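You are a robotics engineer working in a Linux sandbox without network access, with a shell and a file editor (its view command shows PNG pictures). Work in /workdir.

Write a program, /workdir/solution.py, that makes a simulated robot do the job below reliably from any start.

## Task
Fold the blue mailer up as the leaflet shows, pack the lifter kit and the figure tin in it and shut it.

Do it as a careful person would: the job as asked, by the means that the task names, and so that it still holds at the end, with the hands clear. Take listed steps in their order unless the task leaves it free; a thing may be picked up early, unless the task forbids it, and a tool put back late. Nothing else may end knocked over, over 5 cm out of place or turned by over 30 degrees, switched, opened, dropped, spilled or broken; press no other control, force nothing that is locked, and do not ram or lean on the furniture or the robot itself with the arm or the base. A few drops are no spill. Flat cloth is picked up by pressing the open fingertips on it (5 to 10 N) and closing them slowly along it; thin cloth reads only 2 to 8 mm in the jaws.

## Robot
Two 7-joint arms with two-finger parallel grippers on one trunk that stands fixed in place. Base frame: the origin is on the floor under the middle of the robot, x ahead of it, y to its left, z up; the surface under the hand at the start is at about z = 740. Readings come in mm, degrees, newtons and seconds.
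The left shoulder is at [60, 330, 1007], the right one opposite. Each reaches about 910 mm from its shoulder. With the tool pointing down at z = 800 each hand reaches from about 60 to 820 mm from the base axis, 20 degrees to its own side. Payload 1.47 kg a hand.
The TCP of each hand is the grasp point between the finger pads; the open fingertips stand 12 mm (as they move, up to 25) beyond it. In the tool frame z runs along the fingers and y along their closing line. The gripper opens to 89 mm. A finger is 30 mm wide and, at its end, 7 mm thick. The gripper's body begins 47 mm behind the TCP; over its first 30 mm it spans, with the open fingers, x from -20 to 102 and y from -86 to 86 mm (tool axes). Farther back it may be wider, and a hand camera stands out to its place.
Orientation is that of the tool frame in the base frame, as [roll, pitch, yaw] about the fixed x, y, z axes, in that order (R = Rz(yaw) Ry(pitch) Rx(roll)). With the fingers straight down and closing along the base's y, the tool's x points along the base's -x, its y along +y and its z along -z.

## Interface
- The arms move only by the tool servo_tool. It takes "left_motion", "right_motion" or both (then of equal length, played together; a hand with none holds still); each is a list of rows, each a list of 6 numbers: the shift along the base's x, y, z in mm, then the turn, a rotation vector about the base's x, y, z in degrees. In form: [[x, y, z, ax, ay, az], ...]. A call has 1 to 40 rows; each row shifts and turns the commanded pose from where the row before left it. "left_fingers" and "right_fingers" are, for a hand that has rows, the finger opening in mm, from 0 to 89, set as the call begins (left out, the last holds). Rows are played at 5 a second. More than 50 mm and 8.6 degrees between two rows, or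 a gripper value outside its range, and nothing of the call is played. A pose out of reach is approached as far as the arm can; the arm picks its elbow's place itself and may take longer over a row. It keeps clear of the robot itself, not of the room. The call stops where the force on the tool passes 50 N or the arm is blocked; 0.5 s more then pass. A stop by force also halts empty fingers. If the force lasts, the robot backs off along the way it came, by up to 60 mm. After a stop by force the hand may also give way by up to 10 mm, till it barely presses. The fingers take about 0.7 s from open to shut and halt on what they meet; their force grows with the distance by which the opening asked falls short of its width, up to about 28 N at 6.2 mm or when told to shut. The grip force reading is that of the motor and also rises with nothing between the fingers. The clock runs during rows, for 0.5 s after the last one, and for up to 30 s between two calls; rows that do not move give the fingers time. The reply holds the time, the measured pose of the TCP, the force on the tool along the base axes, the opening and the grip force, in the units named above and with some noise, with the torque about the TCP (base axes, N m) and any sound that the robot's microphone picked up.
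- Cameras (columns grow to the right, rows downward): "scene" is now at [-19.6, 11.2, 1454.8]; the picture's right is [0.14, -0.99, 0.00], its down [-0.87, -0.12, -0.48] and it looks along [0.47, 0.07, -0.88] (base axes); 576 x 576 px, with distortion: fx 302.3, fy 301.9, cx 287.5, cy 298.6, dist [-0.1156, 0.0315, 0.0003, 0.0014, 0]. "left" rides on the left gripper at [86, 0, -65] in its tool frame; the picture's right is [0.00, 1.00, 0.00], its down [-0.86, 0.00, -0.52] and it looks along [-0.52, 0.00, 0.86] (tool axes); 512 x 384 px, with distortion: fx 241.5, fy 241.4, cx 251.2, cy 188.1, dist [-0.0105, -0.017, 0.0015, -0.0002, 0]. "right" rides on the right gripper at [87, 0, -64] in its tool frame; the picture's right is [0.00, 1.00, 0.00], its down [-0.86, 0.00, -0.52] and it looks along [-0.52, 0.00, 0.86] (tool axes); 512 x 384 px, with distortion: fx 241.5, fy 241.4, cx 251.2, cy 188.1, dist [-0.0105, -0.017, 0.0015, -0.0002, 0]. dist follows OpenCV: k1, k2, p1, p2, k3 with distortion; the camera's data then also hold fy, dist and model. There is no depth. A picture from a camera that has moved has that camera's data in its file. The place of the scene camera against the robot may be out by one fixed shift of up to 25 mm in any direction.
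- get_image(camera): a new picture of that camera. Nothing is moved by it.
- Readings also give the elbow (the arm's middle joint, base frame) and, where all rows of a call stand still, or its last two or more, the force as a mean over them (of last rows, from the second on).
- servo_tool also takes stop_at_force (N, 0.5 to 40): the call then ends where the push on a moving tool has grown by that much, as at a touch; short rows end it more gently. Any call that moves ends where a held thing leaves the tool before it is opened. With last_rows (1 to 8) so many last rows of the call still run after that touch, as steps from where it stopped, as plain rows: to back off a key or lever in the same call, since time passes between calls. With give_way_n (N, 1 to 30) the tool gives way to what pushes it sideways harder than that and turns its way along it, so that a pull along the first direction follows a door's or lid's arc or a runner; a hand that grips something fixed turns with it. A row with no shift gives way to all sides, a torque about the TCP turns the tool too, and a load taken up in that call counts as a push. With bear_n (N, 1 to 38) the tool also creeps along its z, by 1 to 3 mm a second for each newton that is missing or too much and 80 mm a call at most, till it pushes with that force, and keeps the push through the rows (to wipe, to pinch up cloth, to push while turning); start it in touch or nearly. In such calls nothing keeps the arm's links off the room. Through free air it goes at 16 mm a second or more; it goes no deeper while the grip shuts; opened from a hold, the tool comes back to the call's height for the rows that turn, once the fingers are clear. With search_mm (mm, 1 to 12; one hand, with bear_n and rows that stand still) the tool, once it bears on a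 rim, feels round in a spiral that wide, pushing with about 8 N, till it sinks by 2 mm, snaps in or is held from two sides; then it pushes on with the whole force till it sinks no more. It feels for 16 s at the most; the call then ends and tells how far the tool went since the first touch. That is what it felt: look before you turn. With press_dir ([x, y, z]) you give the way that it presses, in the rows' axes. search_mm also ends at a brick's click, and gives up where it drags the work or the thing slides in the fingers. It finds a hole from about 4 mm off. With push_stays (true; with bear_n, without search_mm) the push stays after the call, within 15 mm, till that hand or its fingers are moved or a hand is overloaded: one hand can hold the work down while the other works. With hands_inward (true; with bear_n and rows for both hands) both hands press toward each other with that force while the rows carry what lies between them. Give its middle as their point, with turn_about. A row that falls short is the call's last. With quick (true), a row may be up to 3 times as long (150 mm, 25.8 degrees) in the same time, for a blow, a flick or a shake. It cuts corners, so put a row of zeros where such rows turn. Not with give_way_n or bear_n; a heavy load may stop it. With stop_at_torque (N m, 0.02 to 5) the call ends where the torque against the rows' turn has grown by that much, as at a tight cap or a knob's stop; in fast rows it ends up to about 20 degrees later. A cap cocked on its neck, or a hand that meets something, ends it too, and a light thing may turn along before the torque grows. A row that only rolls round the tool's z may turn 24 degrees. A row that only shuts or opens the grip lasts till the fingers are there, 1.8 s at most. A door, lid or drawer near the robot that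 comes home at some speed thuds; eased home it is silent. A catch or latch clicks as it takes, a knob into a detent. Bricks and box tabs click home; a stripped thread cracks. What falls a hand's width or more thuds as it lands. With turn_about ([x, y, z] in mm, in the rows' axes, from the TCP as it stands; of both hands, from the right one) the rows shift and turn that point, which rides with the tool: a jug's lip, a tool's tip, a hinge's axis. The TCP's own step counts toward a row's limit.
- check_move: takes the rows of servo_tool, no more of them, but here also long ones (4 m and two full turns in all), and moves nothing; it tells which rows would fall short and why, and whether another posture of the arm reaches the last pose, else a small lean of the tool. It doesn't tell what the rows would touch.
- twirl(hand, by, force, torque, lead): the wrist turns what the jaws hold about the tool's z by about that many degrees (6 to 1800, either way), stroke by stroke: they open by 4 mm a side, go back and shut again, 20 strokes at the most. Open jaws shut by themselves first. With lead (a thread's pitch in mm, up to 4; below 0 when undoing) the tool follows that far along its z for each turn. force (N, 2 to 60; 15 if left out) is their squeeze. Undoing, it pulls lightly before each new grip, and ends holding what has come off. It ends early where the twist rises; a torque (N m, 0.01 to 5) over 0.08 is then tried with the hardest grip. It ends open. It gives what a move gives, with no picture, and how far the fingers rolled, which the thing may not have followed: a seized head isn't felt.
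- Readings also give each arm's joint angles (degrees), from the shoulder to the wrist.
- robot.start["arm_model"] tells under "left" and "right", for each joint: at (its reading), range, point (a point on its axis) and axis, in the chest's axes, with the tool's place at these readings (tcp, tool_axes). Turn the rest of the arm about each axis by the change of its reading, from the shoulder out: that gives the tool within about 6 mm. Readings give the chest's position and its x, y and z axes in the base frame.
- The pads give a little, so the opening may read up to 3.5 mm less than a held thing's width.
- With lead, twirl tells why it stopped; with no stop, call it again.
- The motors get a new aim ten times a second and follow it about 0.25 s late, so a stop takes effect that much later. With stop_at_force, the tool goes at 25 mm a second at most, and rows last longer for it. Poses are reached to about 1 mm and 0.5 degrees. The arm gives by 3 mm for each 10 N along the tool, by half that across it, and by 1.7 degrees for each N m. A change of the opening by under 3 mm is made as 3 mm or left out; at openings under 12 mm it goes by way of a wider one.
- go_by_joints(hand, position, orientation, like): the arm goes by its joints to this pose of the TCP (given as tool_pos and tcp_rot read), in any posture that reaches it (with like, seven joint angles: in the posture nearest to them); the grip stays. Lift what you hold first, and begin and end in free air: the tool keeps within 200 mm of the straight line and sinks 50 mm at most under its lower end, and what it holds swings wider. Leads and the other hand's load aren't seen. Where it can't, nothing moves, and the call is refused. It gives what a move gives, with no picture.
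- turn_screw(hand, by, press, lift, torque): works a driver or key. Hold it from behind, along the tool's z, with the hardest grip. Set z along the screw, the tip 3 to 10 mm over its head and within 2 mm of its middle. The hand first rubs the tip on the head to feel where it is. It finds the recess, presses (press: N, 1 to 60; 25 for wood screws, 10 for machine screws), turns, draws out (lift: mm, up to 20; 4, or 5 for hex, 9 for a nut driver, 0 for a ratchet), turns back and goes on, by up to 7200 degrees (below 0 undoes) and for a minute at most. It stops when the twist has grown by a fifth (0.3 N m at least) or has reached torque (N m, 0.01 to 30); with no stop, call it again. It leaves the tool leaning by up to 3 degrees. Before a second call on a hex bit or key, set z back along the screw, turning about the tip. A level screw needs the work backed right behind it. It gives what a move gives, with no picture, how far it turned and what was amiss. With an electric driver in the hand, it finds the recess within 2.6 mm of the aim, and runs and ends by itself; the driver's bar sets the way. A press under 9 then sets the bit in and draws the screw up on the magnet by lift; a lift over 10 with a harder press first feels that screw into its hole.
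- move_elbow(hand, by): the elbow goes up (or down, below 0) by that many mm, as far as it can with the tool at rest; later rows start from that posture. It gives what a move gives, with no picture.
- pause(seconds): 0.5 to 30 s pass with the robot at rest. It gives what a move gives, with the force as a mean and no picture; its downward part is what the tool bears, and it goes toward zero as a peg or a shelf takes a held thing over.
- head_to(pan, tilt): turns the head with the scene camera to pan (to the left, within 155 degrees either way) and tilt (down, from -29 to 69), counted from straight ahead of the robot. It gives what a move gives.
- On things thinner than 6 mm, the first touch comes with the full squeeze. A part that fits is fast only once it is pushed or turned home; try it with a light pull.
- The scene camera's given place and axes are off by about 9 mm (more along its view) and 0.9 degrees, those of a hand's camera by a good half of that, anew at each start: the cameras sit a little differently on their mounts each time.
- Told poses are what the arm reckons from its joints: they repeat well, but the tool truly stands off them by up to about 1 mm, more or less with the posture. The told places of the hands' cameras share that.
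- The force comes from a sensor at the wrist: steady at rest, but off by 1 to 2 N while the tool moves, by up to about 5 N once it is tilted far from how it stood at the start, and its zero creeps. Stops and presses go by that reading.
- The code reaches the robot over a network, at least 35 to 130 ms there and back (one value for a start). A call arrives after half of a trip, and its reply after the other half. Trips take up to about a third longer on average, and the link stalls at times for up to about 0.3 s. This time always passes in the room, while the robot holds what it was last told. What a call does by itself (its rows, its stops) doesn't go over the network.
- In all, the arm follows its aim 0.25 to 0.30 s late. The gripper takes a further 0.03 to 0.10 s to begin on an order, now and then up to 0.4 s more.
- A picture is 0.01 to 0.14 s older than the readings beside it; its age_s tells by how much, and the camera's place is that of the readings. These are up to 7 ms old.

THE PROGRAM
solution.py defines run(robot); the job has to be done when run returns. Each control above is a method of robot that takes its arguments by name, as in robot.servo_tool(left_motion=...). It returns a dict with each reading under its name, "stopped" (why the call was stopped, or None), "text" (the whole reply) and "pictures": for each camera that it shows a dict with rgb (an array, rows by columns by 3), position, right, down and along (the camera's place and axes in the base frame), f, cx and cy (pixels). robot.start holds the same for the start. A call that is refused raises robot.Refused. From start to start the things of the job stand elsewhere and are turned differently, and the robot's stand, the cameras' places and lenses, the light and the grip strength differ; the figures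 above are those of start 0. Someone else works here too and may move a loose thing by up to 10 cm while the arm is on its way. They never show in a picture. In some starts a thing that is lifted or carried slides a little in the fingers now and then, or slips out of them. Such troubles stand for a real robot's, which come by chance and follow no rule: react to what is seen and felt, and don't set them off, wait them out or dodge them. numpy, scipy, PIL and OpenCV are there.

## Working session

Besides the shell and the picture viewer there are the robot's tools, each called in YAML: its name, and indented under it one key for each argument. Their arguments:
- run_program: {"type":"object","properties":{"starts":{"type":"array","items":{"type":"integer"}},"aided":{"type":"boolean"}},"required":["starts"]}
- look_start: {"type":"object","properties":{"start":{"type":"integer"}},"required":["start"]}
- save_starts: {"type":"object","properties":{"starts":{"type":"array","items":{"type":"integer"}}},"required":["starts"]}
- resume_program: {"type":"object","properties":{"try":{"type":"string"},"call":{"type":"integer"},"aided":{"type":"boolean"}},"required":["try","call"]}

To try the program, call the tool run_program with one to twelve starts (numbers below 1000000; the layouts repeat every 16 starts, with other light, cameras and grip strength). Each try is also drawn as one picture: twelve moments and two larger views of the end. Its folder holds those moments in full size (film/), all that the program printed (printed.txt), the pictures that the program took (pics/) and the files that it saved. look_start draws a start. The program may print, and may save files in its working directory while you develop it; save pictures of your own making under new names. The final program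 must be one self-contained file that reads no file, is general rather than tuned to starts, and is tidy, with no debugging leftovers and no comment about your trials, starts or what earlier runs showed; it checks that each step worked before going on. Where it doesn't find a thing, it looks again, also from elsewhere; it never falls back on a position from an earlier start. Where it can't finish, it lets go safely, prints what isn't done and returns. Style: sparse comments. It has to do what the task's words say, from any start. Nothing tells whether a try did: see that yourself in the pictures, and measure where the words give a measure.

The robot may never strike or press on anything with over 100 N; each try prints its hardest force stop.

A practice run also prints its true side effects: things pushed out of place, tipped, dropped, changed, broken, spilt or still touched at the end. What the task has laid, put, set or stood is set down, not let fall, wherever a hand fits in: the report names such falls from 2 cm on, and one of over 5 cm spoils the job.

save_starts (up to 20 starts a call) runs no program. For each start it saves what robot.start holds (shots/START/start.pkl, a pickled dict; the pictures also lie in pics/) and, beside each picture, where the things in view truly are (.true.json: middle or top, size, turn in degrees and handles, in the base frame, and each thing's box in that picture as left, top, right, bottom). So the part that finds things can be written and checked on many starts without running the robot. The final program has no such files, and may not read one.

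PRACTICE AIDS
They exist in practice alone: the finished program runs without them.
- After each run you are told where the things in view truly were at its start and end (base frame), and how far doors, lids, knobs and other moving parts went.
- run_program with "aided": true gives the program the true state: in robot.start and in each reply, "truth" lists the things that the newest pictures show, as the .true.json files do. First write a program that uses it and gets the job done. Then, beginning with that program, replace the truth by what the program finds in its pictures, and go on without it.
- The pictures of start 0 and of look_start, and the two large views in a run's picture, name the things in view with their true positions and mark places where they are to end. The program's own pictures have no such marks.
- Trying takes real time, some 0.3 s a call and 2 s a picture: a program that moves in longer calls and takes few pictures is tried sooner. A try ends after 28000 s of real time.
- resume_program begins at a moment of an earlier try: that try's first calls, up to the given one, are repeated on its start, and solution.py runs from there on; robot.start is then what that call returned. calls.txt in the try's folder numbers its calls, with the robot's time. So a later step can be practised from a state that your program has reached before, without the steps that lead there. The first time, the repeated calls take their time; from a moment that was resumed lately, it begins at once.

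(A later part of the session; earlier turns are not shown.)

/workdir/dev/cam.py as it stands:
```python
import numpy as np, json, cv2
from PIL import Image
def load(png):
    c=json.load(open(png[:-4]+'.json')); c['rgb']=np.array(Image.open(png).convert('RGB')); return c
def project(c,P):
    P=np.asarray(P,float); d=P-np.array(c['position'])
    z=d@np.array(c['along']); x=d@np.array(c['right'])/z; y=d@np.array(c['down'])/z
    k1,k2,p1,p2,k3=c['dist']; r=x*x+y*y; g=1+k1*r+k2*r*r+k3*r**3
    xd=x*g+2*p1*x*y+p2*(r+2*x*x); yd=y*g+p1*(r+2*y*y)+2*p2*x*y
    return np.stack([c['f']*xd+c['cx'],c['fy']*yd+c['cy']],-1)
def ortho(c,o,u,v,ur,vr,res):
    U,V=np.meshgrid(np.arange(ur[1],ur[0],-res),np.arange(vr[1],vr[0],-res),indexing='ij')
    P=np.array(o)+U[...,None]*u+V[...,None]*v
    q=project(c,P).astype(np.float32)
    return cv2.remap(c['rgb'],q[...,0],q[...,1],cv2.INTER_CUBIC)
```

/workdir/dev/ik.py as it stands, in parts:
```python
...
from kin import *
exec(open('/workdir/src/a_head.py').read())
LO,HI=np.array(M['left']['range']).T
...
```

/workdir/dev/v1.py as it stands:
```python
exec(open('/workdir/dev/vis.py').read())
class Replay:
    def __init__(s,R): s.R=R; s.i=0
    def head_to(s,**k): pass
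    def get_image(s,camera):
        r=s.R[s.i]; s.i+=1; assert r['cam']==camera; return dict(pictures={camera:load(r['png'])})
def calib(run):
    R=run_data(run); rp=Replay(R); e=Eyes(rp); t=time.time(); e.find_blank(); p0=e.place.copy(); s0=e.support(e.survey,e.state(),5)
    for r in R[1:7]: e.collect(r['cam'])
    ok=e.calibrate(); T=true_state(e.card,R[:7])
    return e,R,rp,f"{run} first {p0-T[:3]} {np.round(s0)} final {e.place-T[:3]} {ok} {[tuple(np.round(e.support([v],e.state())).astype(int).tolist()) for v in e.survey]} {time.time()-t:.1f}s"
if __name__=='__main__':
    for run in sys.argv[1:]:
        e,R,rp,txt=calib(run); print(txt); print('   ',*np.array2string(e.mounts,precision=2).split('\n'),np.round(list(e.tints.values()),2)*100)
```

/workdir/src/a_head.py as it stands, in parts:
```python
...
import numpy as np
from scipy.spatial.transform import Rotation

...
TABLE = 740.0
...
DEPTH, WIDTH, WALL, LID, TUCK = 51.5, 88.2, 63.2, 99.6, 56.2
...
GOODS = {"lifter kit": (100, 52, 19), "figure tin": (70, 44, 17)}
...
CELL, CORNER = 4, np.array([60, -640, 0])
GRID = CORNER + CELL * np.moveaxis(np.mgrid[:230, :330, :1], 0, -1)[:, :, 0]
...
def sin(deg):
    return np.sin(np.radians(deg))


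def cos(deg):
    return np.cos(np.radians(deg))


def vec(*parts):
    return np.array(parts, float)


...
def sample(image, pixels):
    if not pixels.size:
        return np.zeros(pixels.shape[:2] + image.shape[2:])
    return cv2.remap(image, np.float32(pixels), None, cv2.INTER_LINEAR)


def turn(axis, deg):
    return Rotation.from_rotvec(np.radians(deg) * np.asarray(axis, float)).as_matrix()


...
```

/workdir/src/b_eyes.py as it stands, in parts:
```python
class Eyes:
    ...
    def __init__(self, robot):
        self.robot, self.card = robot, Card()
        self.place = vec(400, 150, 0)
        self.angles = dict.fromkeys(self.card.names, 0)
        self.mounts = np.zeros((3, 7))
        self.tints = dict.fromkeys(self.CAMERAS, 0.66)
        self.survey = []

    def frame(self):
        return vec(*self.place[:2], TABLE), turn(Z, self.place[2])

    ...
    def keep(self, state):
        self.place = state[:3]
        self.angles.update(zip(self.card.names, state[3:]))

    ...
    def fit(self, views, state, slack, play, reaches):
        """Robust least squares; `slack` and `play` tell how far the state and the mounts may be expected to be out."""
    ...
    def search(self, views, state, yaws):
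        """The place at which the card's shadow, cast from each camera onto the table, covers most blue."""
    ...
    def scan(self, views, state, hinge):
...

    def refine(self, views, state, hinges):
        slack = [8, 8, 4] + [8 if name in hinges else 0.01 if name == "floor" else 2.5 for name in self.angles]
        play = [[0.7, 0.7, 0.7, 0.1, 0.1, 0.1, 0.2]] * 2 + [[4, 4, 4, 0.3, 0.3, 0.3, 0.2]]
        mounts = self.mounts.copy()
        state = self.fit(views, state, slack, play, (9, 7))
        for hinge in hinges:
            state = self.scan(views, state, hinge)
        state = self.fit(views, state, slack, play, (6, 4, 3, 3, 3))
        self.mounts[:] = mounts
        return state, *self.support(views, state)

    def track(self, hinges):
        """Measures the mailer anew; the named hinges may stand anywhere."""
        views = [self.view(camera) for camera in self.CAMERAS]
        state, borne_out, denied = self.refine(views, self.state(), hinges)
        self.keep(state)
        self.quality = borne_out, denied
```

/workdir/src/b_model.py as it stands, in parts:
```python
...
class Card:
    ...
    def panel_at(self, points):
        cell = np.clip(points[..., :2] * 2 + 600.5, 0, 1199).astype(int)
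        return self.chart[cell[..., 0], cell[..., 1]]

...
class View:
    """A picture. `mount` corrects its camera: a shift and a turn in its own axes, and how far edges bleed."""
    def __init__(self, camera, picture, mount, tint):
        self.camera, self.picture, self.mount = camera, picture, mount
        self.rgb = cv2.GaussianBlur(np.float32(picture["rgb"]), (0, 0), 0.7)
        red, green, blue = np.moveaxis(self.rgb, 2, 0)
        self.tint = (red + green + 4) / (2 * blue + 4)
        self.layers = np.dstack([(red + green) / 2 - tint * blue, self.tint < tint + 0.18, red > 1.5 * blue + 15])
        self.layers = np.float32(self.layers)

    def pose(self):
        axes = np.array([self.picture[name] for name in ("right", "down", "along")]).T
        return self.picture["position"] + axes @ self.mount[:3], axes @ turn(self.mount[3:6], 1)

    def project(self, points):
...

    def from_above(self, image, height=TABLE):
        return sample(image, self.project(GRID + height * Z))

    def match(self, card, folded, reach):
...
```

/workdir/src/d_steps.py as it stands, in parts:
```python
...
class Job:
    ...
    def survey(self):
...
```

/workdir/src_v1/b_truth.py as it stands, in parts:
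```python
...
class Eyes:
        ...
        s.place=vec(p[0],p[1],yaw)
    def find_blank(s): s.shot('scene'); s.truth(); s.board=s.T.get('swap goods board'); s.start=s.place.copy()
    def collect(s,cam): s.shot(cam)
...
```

View /tmp/a.png

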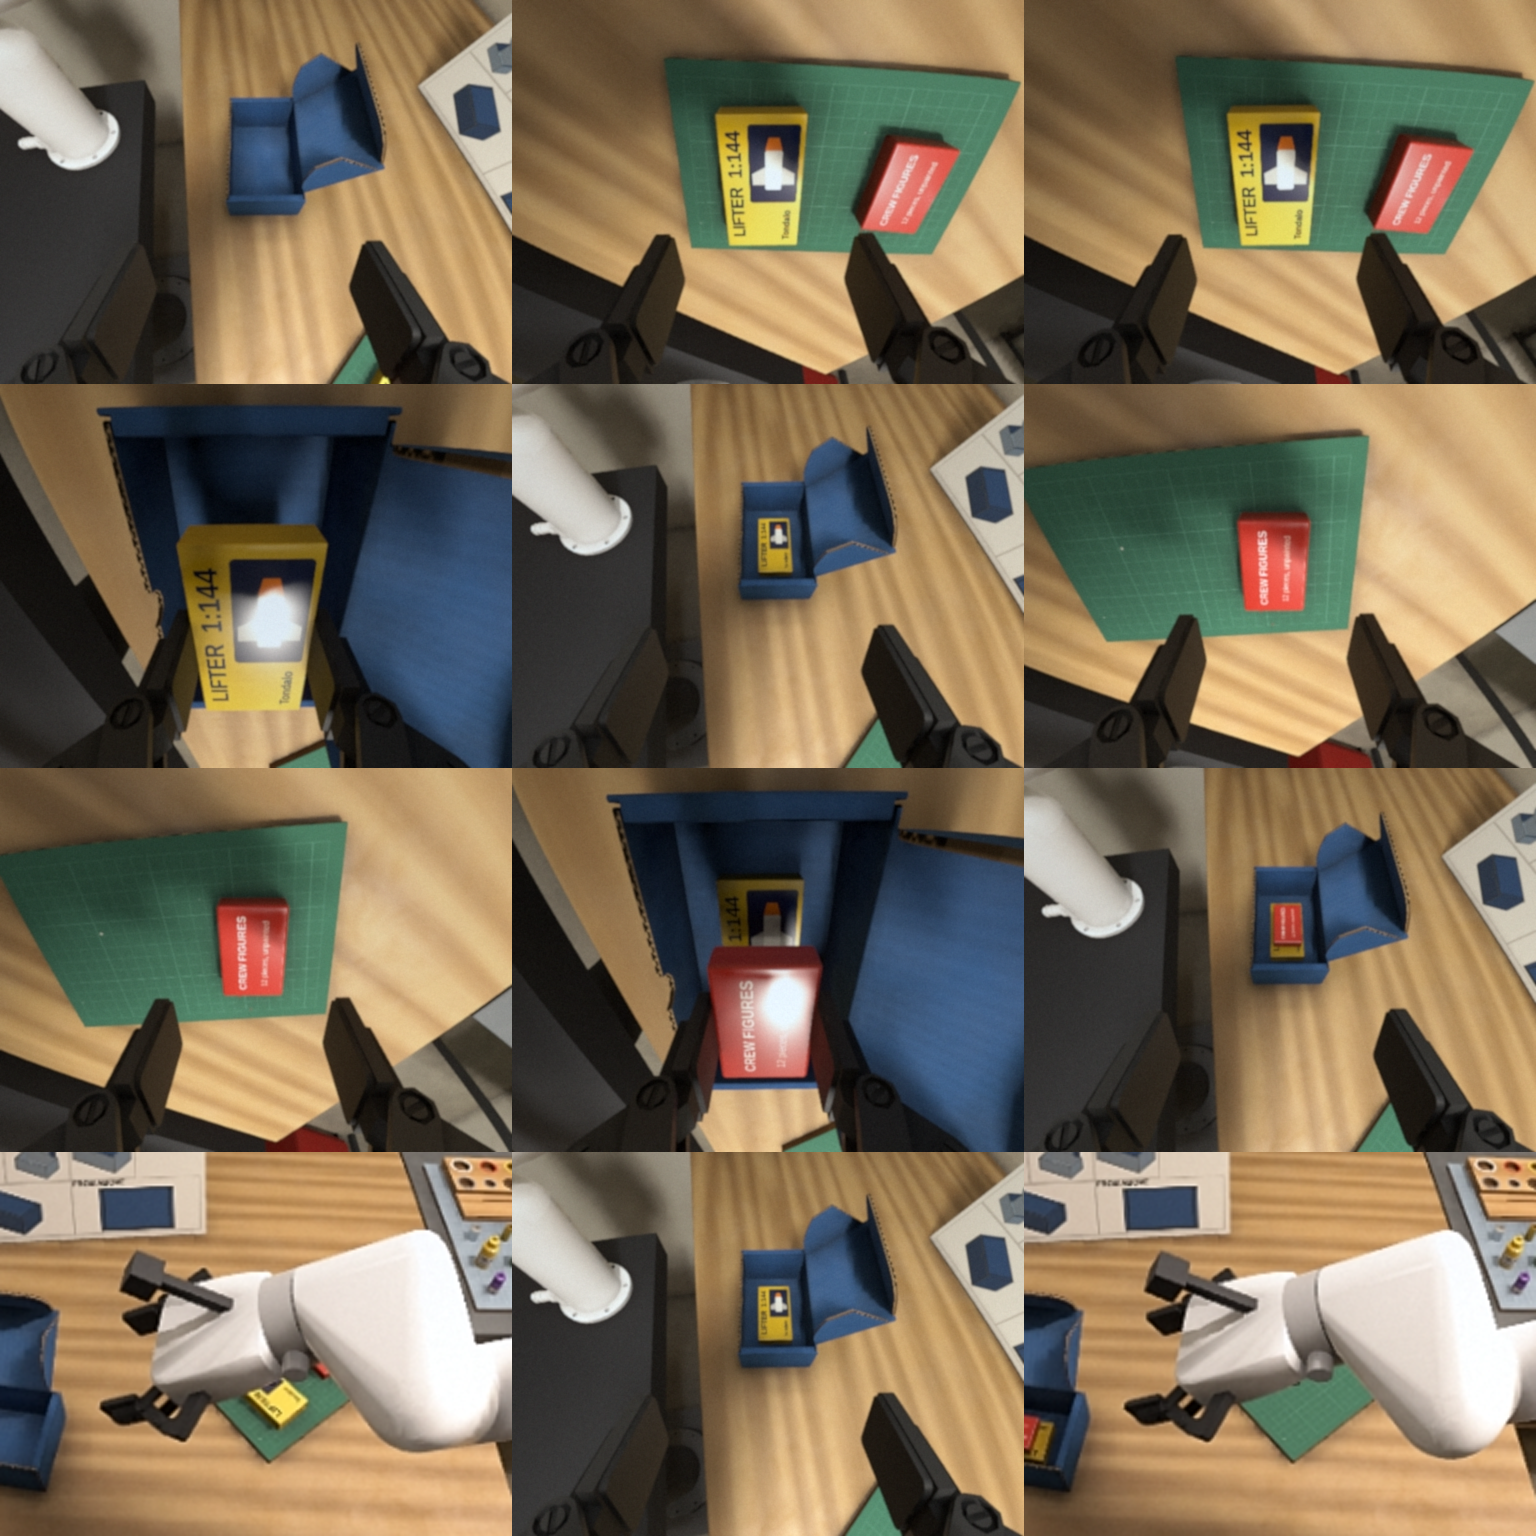

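```bash
cd /workdir; python3 - <<'E'
p='/workdir/src/b_eyes.py'; s=open(p).read()
i=s.index("    def refine(")
s=s[:i]+'''    def refine(self, views, state, hinges):
        slack = [8, 8, 4] + [8 if name in hinges else 0.01 if name in self.fixed else 2.5 for name in self.angles]
        play = [[0.7, 0.7, 0.7, 0.1, 0.1, 0.1, 0.2]] * 2 + [[4, 4, 4, 0.3, 0.3, 0.3, 0.2]]
        mounts = self.mounts.copy()
        state = self.fit(views, state, slack, play, (9, 7))
        for hinge in hinges:
            state = self.scan(views, state, hinge)
        self.mounts[:] = mounts
        state = self.fit(views, state, slack, play, (8, 6, 4, 3, 3, 3))
        support = self.support(views, state)
        self.mounts[:] = mounts
        return state, *support

    def track(self, hinges):
        """Measures the mailer anew; the named hinges may stand anywhere. Returns whether it was found."""
        views, expected = [self.view(camera) for camera in self.CAMERAS], self.state()
        best = self.refine(views, expected, hinges)
        for loose in hinges, [name for name in self.angles if name in hinges or name not in self.fixed]:
            if best[1] > max(250, 12 * best[2]):
                break
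            other = self.refine(views, self.search(views, expected, expected[2] + np.arange(-40, 41, 4)), loose)
            if other[1] - other[2] > 1.1 * (best[1] - best[2]) + 15:
                best = other
        self.quality = best[1:]
        if best[1] < max(100, 2.5 * best[2]):
            return False
        self.keep(best[0])
        return True

    def spot(self, name, view):
        """Fits the thing's box to the patch of its colour: its foot's middle and its heading, or None."""
        (length, width, height), (eye, _) = GOODS[name], view.pose()
        red, green, blue = np.moveaxis(view.rgb, 2, 0)
        if name == "lifter kit":
            mask = (blue + 4 < 0.37 * green) & (green > 0.66 * red) & (green < 1.08 * red)
        else:
            mask = (green + 4 < 0.5 * red) & (blue + 4 < 0.55 * red) & (green < 1.7 * blue + 8)
        _, labels = cv2.connectedComponents(cv2.dilate(np.uint8(mask), np.ones((3, 3))))
        corners = (np.moveaxis(np.mgrid[:2, :2, :2], 0, -1).reshape(8, 3) - (0.5, 0.5, 0)) * GOODS[name]
        ways = np.c_[cos(np.arange(0, 360, 10)), sin(np.arange(0, 360, 10))].T
        best = 2, None
        for label in np.flatnonzero(np.bincount(labels[mask], minlength=1) > 60):
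            pixels = cv2.convexHull(np.argwhere((labels == label) & mask)[:, ::-1].astype(np.float32))[:, 0]
            rays = view.rays(pixels)
            top = eye + rays * (TABLE + 10 + height - eye[2]) / np.minimum(rays[:, 2:], -0.05)
            middle, sides, angle = cv2.minAreaRect(np.float32(top[:, :2]))
            if not (0.6 * length < max(sides) < 1.6 * length and self.on_table(middle)):
                continue

            def misses(guess):
                box = view.project(guess[:3] + corners @ turn(Z, guess[3]).T)
                return np.r_[(box @ ways).max(0) - (pixels @ ways).max(0) - guess[4],
                             (guess[2] - TABLE - 10) / 8, 3 * (guess[4] - 0.5)]

            found = least_squares(misses, [*middle, TABLE + 10, angle + 90 * (sides[0] < sides[1]), 0.5], loss="soft_l1")
            miss = np.abs(found.fun).mean()
            if miss < best[0] and -12 < found.x[2] - TABLE < 45:
                best = miss, (found.x[:3], found.x[3])
        self.miss = best[0]
        return best[1]

    def find_good(self, name, cameras):
        for camera in cameras:
            found = self.spot(name, self.view(camera))
            if found:
                self.goods[name] = found
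                return True
        return False

    def map_table(self):
        """Notes, from the survey's scene picture, how far each spot lies from the table's edge and from other things."""
        view = self.survey[0]
        red, green, blue = np.moveaxis(np.log(view.from_above(view.rgb) + 4), 2, 0)
        origin, axes = self.frame()
        blank = np.uint8(self.card.panel_at((GRID - origin) @ axes) >= 0)
        near = cv2.distanceTransform(1 - blank, cv2.DIST_L2, 3) * CELL
        off = [part - np.median(part[(near > 10) & (near < 60)]) for part in (red - green, green - blue, green)]
        wood = (np.abs(off[0]) < 0.14) & (np.abs(off[1]) < 0.25) & (off[2] > -0.6)
        wood = cv2.morphologyEx(np.uint8(wood), cv2.MORPH_OPEN, np.ones((3, 3))) > 0
        _, labels = cv2.connectedComponents(np.uint8(wood | (near < 10)), connectivity=4)
        free = labels == labels[blank > 0][0]
        table = np.zeros_like(blank)
        cv2.fillConvexPoly(table, cv2.convexHull(np.argwhere(free & wood)[:, ::-1].astype(np.int32)), 1)
        things = cv2.morphologyEx(table & ~free, cv2.MORPH_OPEN, np.ones((7, 7)))
        self.inland, self.room = depth_map(table), depth_map(1 - things)
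        for name in GOODS:
            self.goods[name] = self.spot(name, view)

    def on_table(self, point):
        return read_map(self.inland, np.array(point)) > 0

    def clear_place(self, flat):
        """The place that suits the arms best, with room for the card and the hands."""
        places = np.moveaxis(np.mgrid[300:481:10, 50:281:10, -12:13:2], 0, -1).reshape(-1, 3).astype(float)
        x, y, yaw = places.T

        def lack(depths, points, margin):
            u, v = np.transpose(points)[..., None]
            spots = np.stack([x + u * cos(yaw) - v * sin(yaw), y + u * sin(yaw) + v * cos(yaw)], -1)
            return np.maximum(margin - read_map(depths, spots).min(0), 0)

        goods = np.zeros(GRID.shape[:2], np.uint8)
        for name, found in self.goods.items():
            if found:
                goods |= (np.abs((GRID - found[0]) @ turn(Z, found[1]))[..., :2] < np.divide(GOODS[name][:2], 2)).all(-1)
        end = 270 if flat else 215
        reach = [(u, v) for u in (-50, 0, 50) for v in (-228, 228)] + [(end, v) for v in (-70, 0, 70)]
        reach += [(u, v) for u in (-110, 110, 190) for v in (-135, 135)]
        cost = lack(self.room, reach, 14) + lack(self.inland, [(-DEPTH, -WIDTH), (-DEPTH, WIDTH)], 30)
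        if not flat:
            cost += lack(depth_map(1 - goods), [(-60, -290), (-24, -290), (12, -290), (-90, -240), (90, -240)], 15)
        cost = cost + ((x - 395) / 15) ** 2 + ((y - 140) / 30) ** 2 + (yaw / 1.5) ** 2
        return places[(cost + 4 * cost * 0 + np.linalg.norm(places[:, :2] - self.place[:2], axis=1) / 40).argmin()]


'''
s=s.replace("        self.survey = []\n","        self.fixed = {\"floor\"}\n        self.survey, self.goods = [], {}\n        self.inland = self.room = None\n")
s=s.replace('''        cost = cost + ((x - 395) / 15) ** 2 + ((y - 140) / 30) ** 2 + (yaw / 1.5) ** 2
        return places[(cost + 4 * cost * 0 + np.linalg.norm(places[:, :2] - self.place[:2], axis=1) / 40).argmin()]''',
'''        strain = ((x - 395) / 15) ** 2 + ((y - 140) / 30) ** 2 + (yaw / 1.5) ** 2
        return places[np.argmin(3 * cost + strain + np.hypot(x - self.place[0], y - self.place[1]) / 20)]''')
open(p,'w').write(s)
p='/workdir/src/b_model.py'; s=open(p).read()
s=s.replace('''    def from_above(self, image, height=TABLE):
        return sample(image, self.project(GRID + height * Z))
''','''    def rays(self, pixels):
        picture = self.picture
        lens = np.array([[picture["f"], 0, picture["cx"]], [0, picture["fy"], picture["cy"]], [0, 0, 1]])
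        flat = cv2.undistortPoints(pixels[:, None], lens, vec(*picture["dist"]))[:, 0]
        return np.c_[flat, np.ones(len(flat))] @ self.pose()[1].T

    def from_above(self, image):
        return sample(image, self.project(GRID + TABLE * Z))
''')
open(p,'w').write(s)
p='/workdir/src/a_head.py'; s=open(p).read()
s=s.replace("from scipy.spatial","from scipy.optimize import least_squares\nfrom scipy.spatial")
s=s.replace('''def turn(axis''','''def depth_map(mask):
    """How far each cell lies inside the mask, in mm; below 0 outside."""
    return CELL * (cv2.distanceTransform(mask, cv2.DIST_L2, 5) - cv2.distanceTransform(1 - mask, cv2.DIST_L2, 5))


def read_map(depths, points):
    cells = np.clip(np.round((points - CORNER[:2]) / CELL).astype(int), 0, np.subtract(depths.shape, 1))
    return depths[cells[..., 0], cells[..., 1]]


def turn(axis''',1)
open(p,'w').write(s)
E
cat > dev/v4.py <<'E'
src=open('/workdir/dev/v1.py').read().split("if __name__")[0]; exec(src)
ims=[]
for run in sys.argv[1:]:
    e,R,rp,txt=calib(run); e.map_table(); T={}
    for r in R[:7]: T.update(r['truth'])
    for n,f in e.goods.items(): print(run,n,f and (f[0]-T[n]['centre']+[0,0,T[n]['size'][2]/2],round((f[1]-T[n]['yaw']+90)%180-90,1)))
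    a=e.clear_place(True); p0=e.place; e.place=a; b=e.clear_place(False); print(p0,a,b)
    im=e.survey[0].from_above(e.survey[0].rgb).astype(np.uint8); im[(e.room<0)]//=2; im[e.inland<0]//=3
    for pl,c in((a,(255,255,0)),(b,(255,0,0))):
        for o in e.card.outlines:
            P=(o@turn(Z,pl[2]).T)[:,:2]+pl[:2]; cv2.polylines(im,[np.int32(((P-CORNER[:2])/CELL)[:,::-1])],True,c)
    ims.append(cv2.resize(im[::-1,::-1],None,fx=1.8,fy=1.8))
    for i,r in enumerate(R):
        if r['where'].startswith(('pack','pick')) or r['cam']=='right' and R[i+1]['n']>250:
            for n in GOODS:
                if n in r['truth'] and r['cam']=='right':
                    rp.i=i; t=time.time(); f=e.spot(n,e.view(r['cam'])); t_=r['truth'][n]
                    print('   ',r['n'],r['cam'],n,t_['centre'][2],f and (f[0]-t_['centre']+[0,0,t_['size'][2]/2],round((f[1]-t_['yaw']+90)%180-90,1),round(e.miss,2)))
while len(ims)%3: ims.append(ims[0]*0)
Image.fromarray(np.vstack([np.hstack(ims[k:k+3]) for k in range(0,len(ims),3)])).save('/tmp/a.png')
E
python3 dev/v4.py 049_start13 050_start0 050_start2 050_start5 050_start11
```

```text
049_start13 lifter kit None
049_start13 figure tin (array([ 8.4, -2.1, -4.6]), np.float64(1.6))
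[522.3 217.2  16.3] [420. 160.   0.] [420. 160.   0.]
    235 right lifter kit 759.0 None
    235 right figure tin 758.0 None
    238 right lifter kit 759.0 None
    238 right figure tin 758.0 (array([-3.4, -8.4, -7.1]), np.float64(1.1), np.float64(0.75))
    241 right lifter kit 759.0 None
    241 right figure tin 758.0 (array([-2.9, -7.4, -5.8]), np.float64(1.1), np.float64(0.8))
    255 right lifter kit 752.0 None
    255 right figure tin 758.0 None
    257 right lifter kit 752.0 None
    257 right figure tin 758.0 None
    260 right lifter kit 752.0 None
    260 right figure tin 758.0 (array([ -7.7,   0.1, -10.5]), np.float64(-1.5), np.float64(0.85))
    263 right lifter kit 752.0 None
    263 right figure tin 758.0 (array([ -8.2,   0. , -12.1]), np.float64(-1.7), np.float64(1.11))
    269 right lifter kit 752.0 None
    269 right figure tin 822.0 None
    277 right lifter kit 752.0 None
    277 right figure tin 770.0 None
    285 right lifter kit 752.0 None
    285 right figure tin 770.0 None
    292 right lifter kit 752.0 None
    292 right figure tin 770.0 None
    310 right lifter kit 752.0 None
    310 right figure tin 770.0 None
050_start0 lifter kit (array([ 4.5,  1.4, -6.4]), np.float64(-3.8))
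050_start0 figure tin (array([ 5.6, -0.7, -5.4]), np.float64(-1.2))
[329.2 153.5  26.9] [360. 190.   0.] [390. 200.   0.]
050_start2 lifter kit None
050_start2 figure tin (array([ 3.8, -3.1, -6.7]), np.float64(1.6))
[335.5 179.9 -16.2] [390. 200.   0.] [390. 200.   0.]
050_start5 lifter kit (array([-1. , 10.8, -5.2]), np.float64(-9.0))
050_start5 figure tin (array([ 2.3,  1.3, -3.4]), np.float64(-0.1))
[508.6 208.1 -19.3] [420. 150.   0.] [420. 150.   0.]
050_start11 lifter kit (array([-2.8,  3.1, -4.6]), np.float64(6.1))
050_start11 figure tin (array([ 4.7, -1.3, -5.2]), np.float64(0.4))
[442.3 230.9   2.8] [400. 200.   0.] [400. 200.   0.]
    261 right lifter kit 759.0 None
    261 right figure tin 758.0 None
    263 right lifter kit 759.0 None
    263 right figure tin 758.0 None
    266 right lifter kit 759.0 None
    266 right figure tin 758.0 None
    269 right lifter kit 759.0 None
    269 right figure tin 758.0 None
    275 right lifter kit 820.0 None
    275 right figure tin 758.0 None
    284 right lifter kit 752.0 None
    284 right figure tin 758.0 None
    286 right lifter kit 752.0 None
    286 right figure tin 758.0 None
    289 right lifter kit 752.0 None
    289 right figure tin 758.0 (array([-3.8, -3.9, -8.7]), np.float64(-0.4), np.float64(0.5))
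    292 right lifter kit 752.0 None
    292 right figure tin 758.0 (array([-4. , -4.2, -9.1]), np.float64(-0.1), np.float64(0.53))
    298 right lifter kit 752.0 None
    298 right figure tin 822.0 None
    307 right lifter kit 752.0 None
    307 right figure tin 770.0 None
    315 right lifter kit 752.0 None
    315 right figure tin 770.0 None
    323 right lifter kit 752.0 None
    323 right figure tin 770.0 None
    342 right lifter kit 752.0 None
    342 right figure tin 770.0 None
```

View /tmp/a.png

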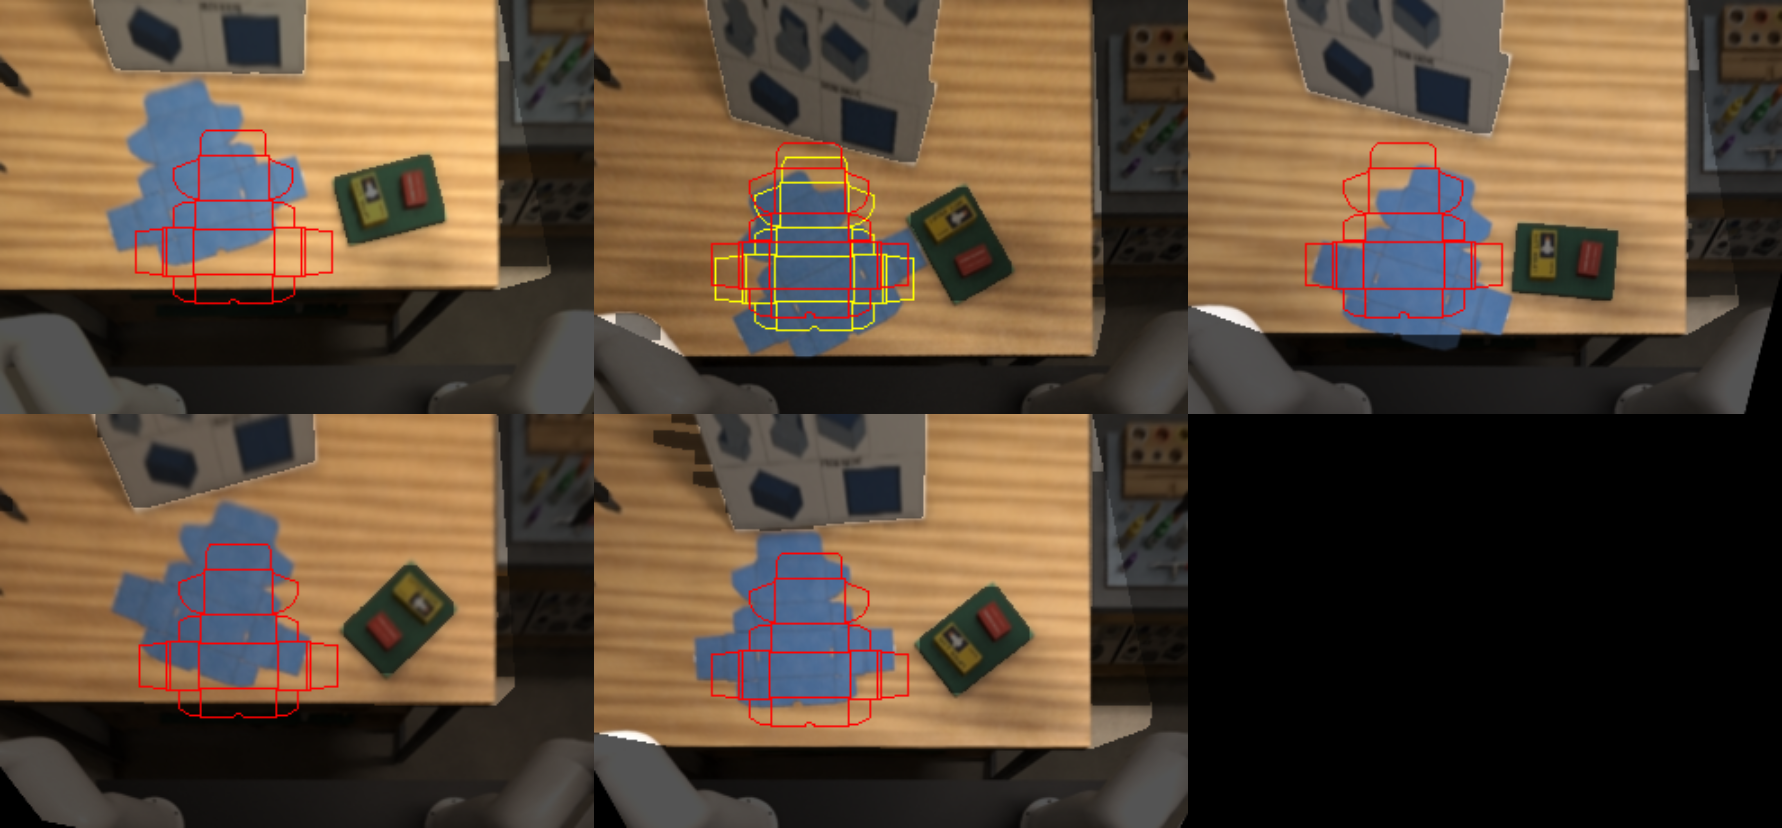

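save_starts:
  starts: [100,101,102,103,104,105,106,107,108,109,110,111,112,113,114,115,116,117,118,119]

```text
shots/100: start.pkl, pics/000_scene.true.json, pics/000_right.true.json, pics/000_left.true.json
shots/101: start.pkl, pics/000_scene.true.json, pics/000_right.true.json, pics/000_left.true.json
shots/102: start.pkl, pics/000_scene.true.json, pics/000_right.true.json, pics/000_left.true.json
shots/103: start.pkl, pics/000_scene.true.json, pics/000_right.true.json, pics/000_left.true.json
shots/104: start.pkl, pics/000_scene.true.json, pics/000_right.true.json, pics/000_left.true.json
shots/105: start.pkl, pics/000_scene.true.json, pics/000_right.true.json, pics/000_left.true.json
shots/106: start.pkl, pics/000_scene.true.json, pics/000_right.true.json, pics/000_left.true.json
shots/107: start.pkl, pics/000_scene.true.json, pics/000_right.true.json, pics/000_left.true.json
shots/108: start.pkl, pics/000_scene.true.json, pics/000_right.true.json, pics/000_left.true.json
shots/109: start.pkl, pics/000_scene.true.json, pics/000_right.true.json, pics/000_left.true.json
shots/110: start.pkl, pics/000_scene.true.json, pics/000_right.true.json, pics/000_left.true.json
shots/111: start.pkl, pics/000_scene.true.json, pics/000_right.true.json, pics/000_left.true.json
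shots/112: start.pkl, pics/000_scene.true.json, pics/000_right.true.json, pics/000_left.true.json
shots/113: start.pkl, pics/000_scene.true.json, pics/000_right.true.json, pics/000_left.true.json
shots/114: start.pkl, pics/000_scene.true.json, pics/000_right.true.json, pics/000_left.true.json
shots/115: start.pkl, pics/000_scene.true.json, pics/000_right.true.json, pics/000_left.true.json
shots/116: start.pkl, pics/000_scene.true.json, pics/000_right.true.json, pics/000_left.true.json
shots/117: start.pkl, pics/000_scene.true.json, pics/000_right.true.json, pics/000_left.true.json
shots/118: start.pkl, pics/000_scene.true.json, pics/000_right.true.json, pics/000_left.true.json
shots/119: start.pkl, pics/000_scene.true.json, pics/000_right.true.json, pics/000_left.true.json
```

```bash
cd /workdir; cat > dev/col.py <<'E'
exec(open('/workdir/dev/vis.py').read())
import matplotlib; matplotlib.use('Agg'); import matplotlib.pyplot as plt
fig,ax=plt.subplots(1,2,figsize=(16,8))
for f in sorted(glob.glob('/workdir/shots/*/pics/000_right.png'))+sorted(glob.glob('/workdir/shots/*/pics/000_scene.png')):
    c=load(f); T={t['name']:t for t in json.load(open(f[:-4]+'.true.json'))['things']}
    v=View('x',c,np.zeros(7),0.66); L=np.log(v.rgb+4)
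    a=ax[int('scene' in f)]
    for n,col in(('lifter kit','y'),('figure tin','r'),('swap goods board','g'),('wood','brown')):
        if n=='wood':
            if 'swap goods board' not in T: continue
            t=T['swap goods board']; P=np.array(t['centre'])+np.array([(u,w,-5) for u in(-100,100) for w in range(-100,101,10)])@turn(Z,t['yaw']).T
        elif n in T:
            t=T[n]; P=np.array(t['centre'])+(np.random.rand(60,3)-.5)*t['size']*[.7,.7,0]@turn(Z,t['yaw']).T+[0,0,t['size'][2]/2]
        else: continue
        s=sample(L,v.project(P)[None])[0]; s=s[s.sum(1)>0]
        a.plot(s[:,0]-s[:,1],s[:,1]-s[:,2],'.',color=col,ms=2)
for a in ax: a.grid(); a.set_xlabel('log R/G'); a.set_ylabel('log G/B'); a.set_xlim(-1,2); a.set_ylim(-.6,2)
plt.tight_layout(); plt.savefig('/tmp/a.png',dpi=80)
E
python3 dev/col.py
```

```text
Traceback (most recent call last):
  File "/workdir/dev/col.py", line 2, in <module>
    import matplotlib; matplotlib.use('Agg'); import matplotlib.pyplot as plt
    ^^^^^^^^^^^^^^^^^
ModuleNotFoundError: No module named 'matplotlib'
```

View /tmp/a.png

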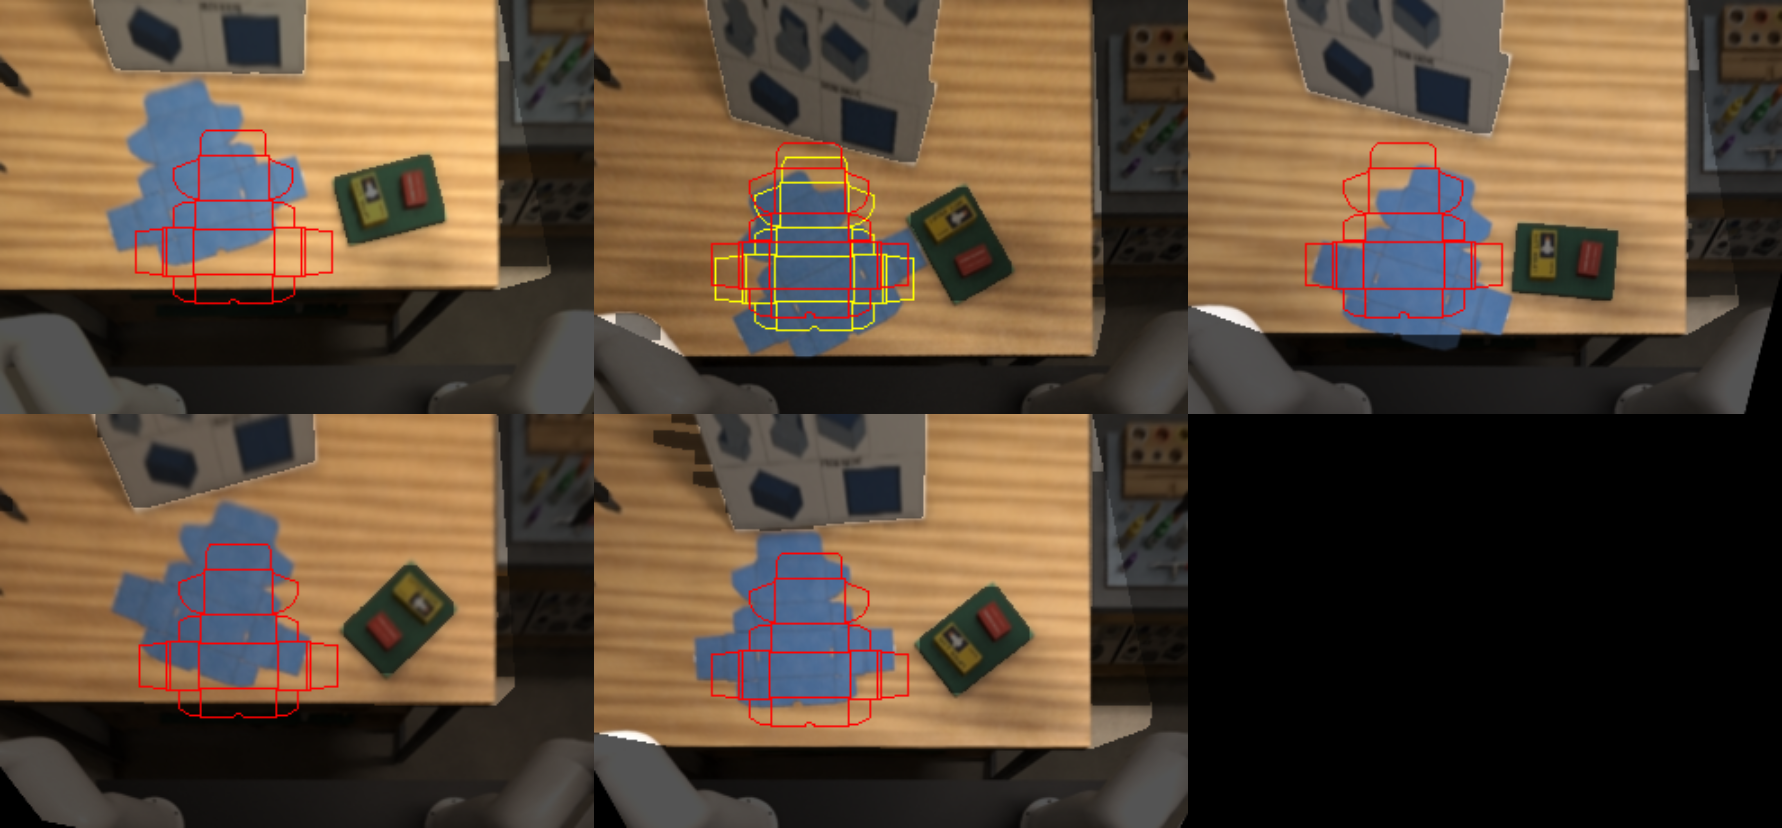

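```bash
cd /workdir; python3 - <<'E'
s=open('dev/col.py').read()
s=s.replace("import matplotlib; matplotlib.use('Agg'); import matplotlib.pyplot as plt\nfig,ax=plt.subplots(1,2,figsize=(16,8))",
"ax=[np.full((650,750,3),255,np.uint8) for _ in range(2)]\nfor a in ax:\n    for k in np.arange(-1,2.1,.25):\n        c=(0,0,0) if k==0 else (200,200,200); cv2.line(a,(int((k+1)*250),0),(int((k+1)*250),650),c); cv2.line(a,(0,int((2-k)*250)),(750,int((2-k)*250)),c)\nCOL=dict(y=(220,180,0),r=(255,0,0),g=(0,160,0),brown=(0,0,255))")
s=s.replace("a.plot(s[:,0]-s[:,1],s[:,1]-s[:,2],'.',color=col,ms=2)","[cv2.circle(a,(int((p[0]-p[1]+1)*250),int((2-p[1]+p[2])*250)),1,COL[col],-1) for p in s]")
s=s[:s.index("for a in ax: a.grid")]+"Image.fromarray(np.hstack(ax)).save('/tmp/a.png')\n"
open('dev/col.py','w').write(s)
E
python3 dev/col.py
```

```text
(no output)
```

View /tmp/a.png

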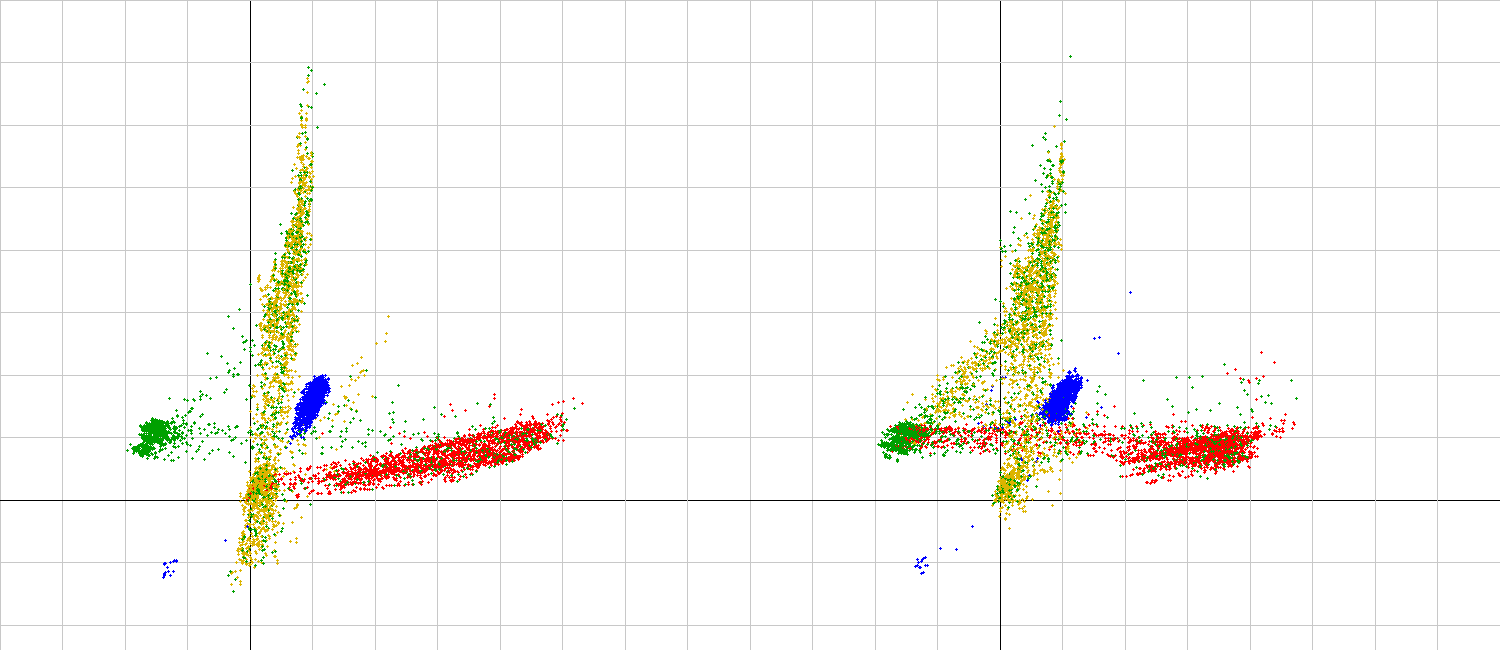

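```bash
cd /workdir; python3 - <<'E'
p='/workdir/src/b_eyes.py'; s=open(p).read()
a=s.index("        red, green, blue = np.moveaxis(view.rgb, 2, 0)\n        if name"); b=s.index("        _, labels = cv2.connectedComponents(cv2.dilate")
s=s[:a]+'''        redness, yellowness = np.moveaxis(-np.diff(np.log(view.rgb + 4)), 2, 0)
        if name == "lifter kit":
            mask = (yellowness > 0.55) & (yellowness > redness + 0.38) & (redness > -0.1)
        else:
            mask = (redness > 0.35) & (redness > yellowness + 0.12)
'''+s[b:]
open(p,'w').write(s)
E
sed -i 's/red > 1.5 \* blue + 15/red > 1.35 * blue + 10/' src/b_model.py; sed -i "s/if n in r\['truth'\] and r\['cam'\]=='right':/if n in r['truth'] and r['cam']=='right' and r['truth'][n]['centre'][2]<800 and (r['where'].startswith('p') and r['n'] not in (235,257,263,286) or r['truth'][n]['centre'][2] in(752,770)):/" dev/v4.py; python3 dev/v4.py 049_start13 050_start0 050_start2 050_start5 050_start11 | sed 's/np.float64//g; s/array//g'
```

```text
049_start13 lifter kit (([ 2.9,  0.3, -2.7]), (4.9))
049_start13 figure tin (([ 8.6, -2.5, -3.8]), (-0.5))
[522.3 217.2  16.3] [420. 160.   0.] [420. 160.   0.]
    238 right lifter kit 759.0 (([-1.3, -1.9,  1. ]), (0.5), (0.43))
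    238 right figure tin 758.0 (([-2.1, -5.6, -3.3]), (0.7), (0.5))
    241 right lifter kit 759.0 (([-0.7, -1.4,  1.9]), (0.2), (0.42))
    241 right figure tin 758.0 (([-1.6, -4.6, -1.9]), (0.9), (0.62))
    255 right lifter kit 752.0 None
    257 right lifter kit 752.0 None
    260 right lifter kit 752.0 None
    260 right figure tin 758.0 (([-4.5, -0.5, -4. ]), (0.5), (0.6))
    263 right lifter kit 752.0 None
    269 right lifter kit 752.0 None
    277 right lifter kit 752.0 None
    277 right figure tin 770.0 (([  3.7,  14.5, -21.5]), (-0.3), (0.61))
    285 right lifter kit 752.0 None
    285 right figure tin 770.0 (([  4.9,  16.9, -25.8]), (1.2), (0.52))
    292 right lifter kit 752.0 None
    292 right figure tin 770.0 None
    310 right lifter kit 752.0 None
    310 right figure tin 770.0 None
050_start0 lifter kit (([1.6, 0.4, 3.6]), (-1.0))
050_start0 figure tin (([ 5.9, -2.4, -3.7]), (-2.0))
[329.2 153.5  26.9] [360. 190.   0.] [390. 200.   0.]
050_start2 lifter kit (([ 5.5, -1.5, -7.5]), (2.4))
050_start2 figure tin (([ 5.4, -3.6, -7.2]), (2.4))
[335.5 179.9 -16.2] [390. 200.   0.] [390. 230.   0.]
050_start5 lifter kit (([1.2, 1.9, 0.5]), (1.2))
050_start5 figure tin (([ 2.9,  0.7, -2.4]), (0.1))
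[508.6 208.1 -19.3] [420. 150.   0.] [420. 150.   0.]
050_start11 lifter kit (([ 1.7,  0.5, -1.3]), (2.3))
050_start11 figure tin (([ 4.1, -1.8, -2.8]), (0.5))
[442.3 230.9   2.8] [400. 200.   0.] [400. 200.   0.]
    266 right lifter kit 759.0 (([-0.1, -0.6, -0.9]), (-0.2), (0.5))
    266 right figure tin 758.0 (([ 0.8, -7.7, -5.8]), (0.9), (0.67))
    269 right lifter kit 759.0 (([-0.6, -0.6, -0.8]), (-0.4), (0.57))
    269 right figure tin 758.0 (([ 0.4, -7. , -5.3]), (0.3), (0.62))
    284 right lifter kit 752.0 None
    286 right lifter kit 752.0 None
    289 right lifter kit 752.0 None
    289 right figure tin 758.0 (([-1.8, -2.7, -4.6]), (-0.0), (0.54))
    292 right lifter kit 752.0 None
    292 right figure tin 758.0 (([-1.8, -3. , -4.6]), (-0.1), (0.49))
    298 right lifter kit 752.0 None
    307 right lifter kit 752.0 None
    307 right figure tin 770.0 (([  5.7,  16.6, -23.4]), (-0.2), (0.44))
    315 right lifter kit 752.0 None
    315 right figure tin 770.0 (([  6. ,  17.6, -24.8]), (-1.5), (0.46))
    323 right lifter kit 752.0 None
    323 right figure tin 770.0 None
    342 right lifter kit 752.0 None
    342 right figure tin 770.0 None
```

```bash
cd /workdir; cat > dev/v5.py <<'E'
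src=open('/workdir/dev/v1.py').read().split("if __name__")[0]; exec(src)
ims=[]
for run,n in (('050_start11',284),('049_start13',255),('050_start11',307),('050_start11',292)):
    e,R,rp,txt=calib(run); i=[k for k,r in enumerate(R) if r['n']==n][0]; rp.i=i; v=e.view('right')
    redness, yellowness = np.moveaxis(-np.diff(np.log(v.rgb + 4)), 2, 0)
    m=(yellowness > 0.55) & (yellowness > redness + 0.38) & (redness > -0.1); m2=(redness > 0.35) & (redness > yellowness + 0.12)
    a=v.picture['rgb'].copy(); b=a.copy(); b[m]=(255,0,255); b[m2]=(0,255,255)
    ims.append(np.vstack([cv2.resize(x[100:240,200:320],None,fx=3.5,fy=3.5,interpolation=cv2.INTER_NEAREST) for x in(a,b)]))
Image.fromarray(np.hstack(ims)).save('/tmp/a.png')
E
python3 dev/v5.py
```

```text
(no output)
```

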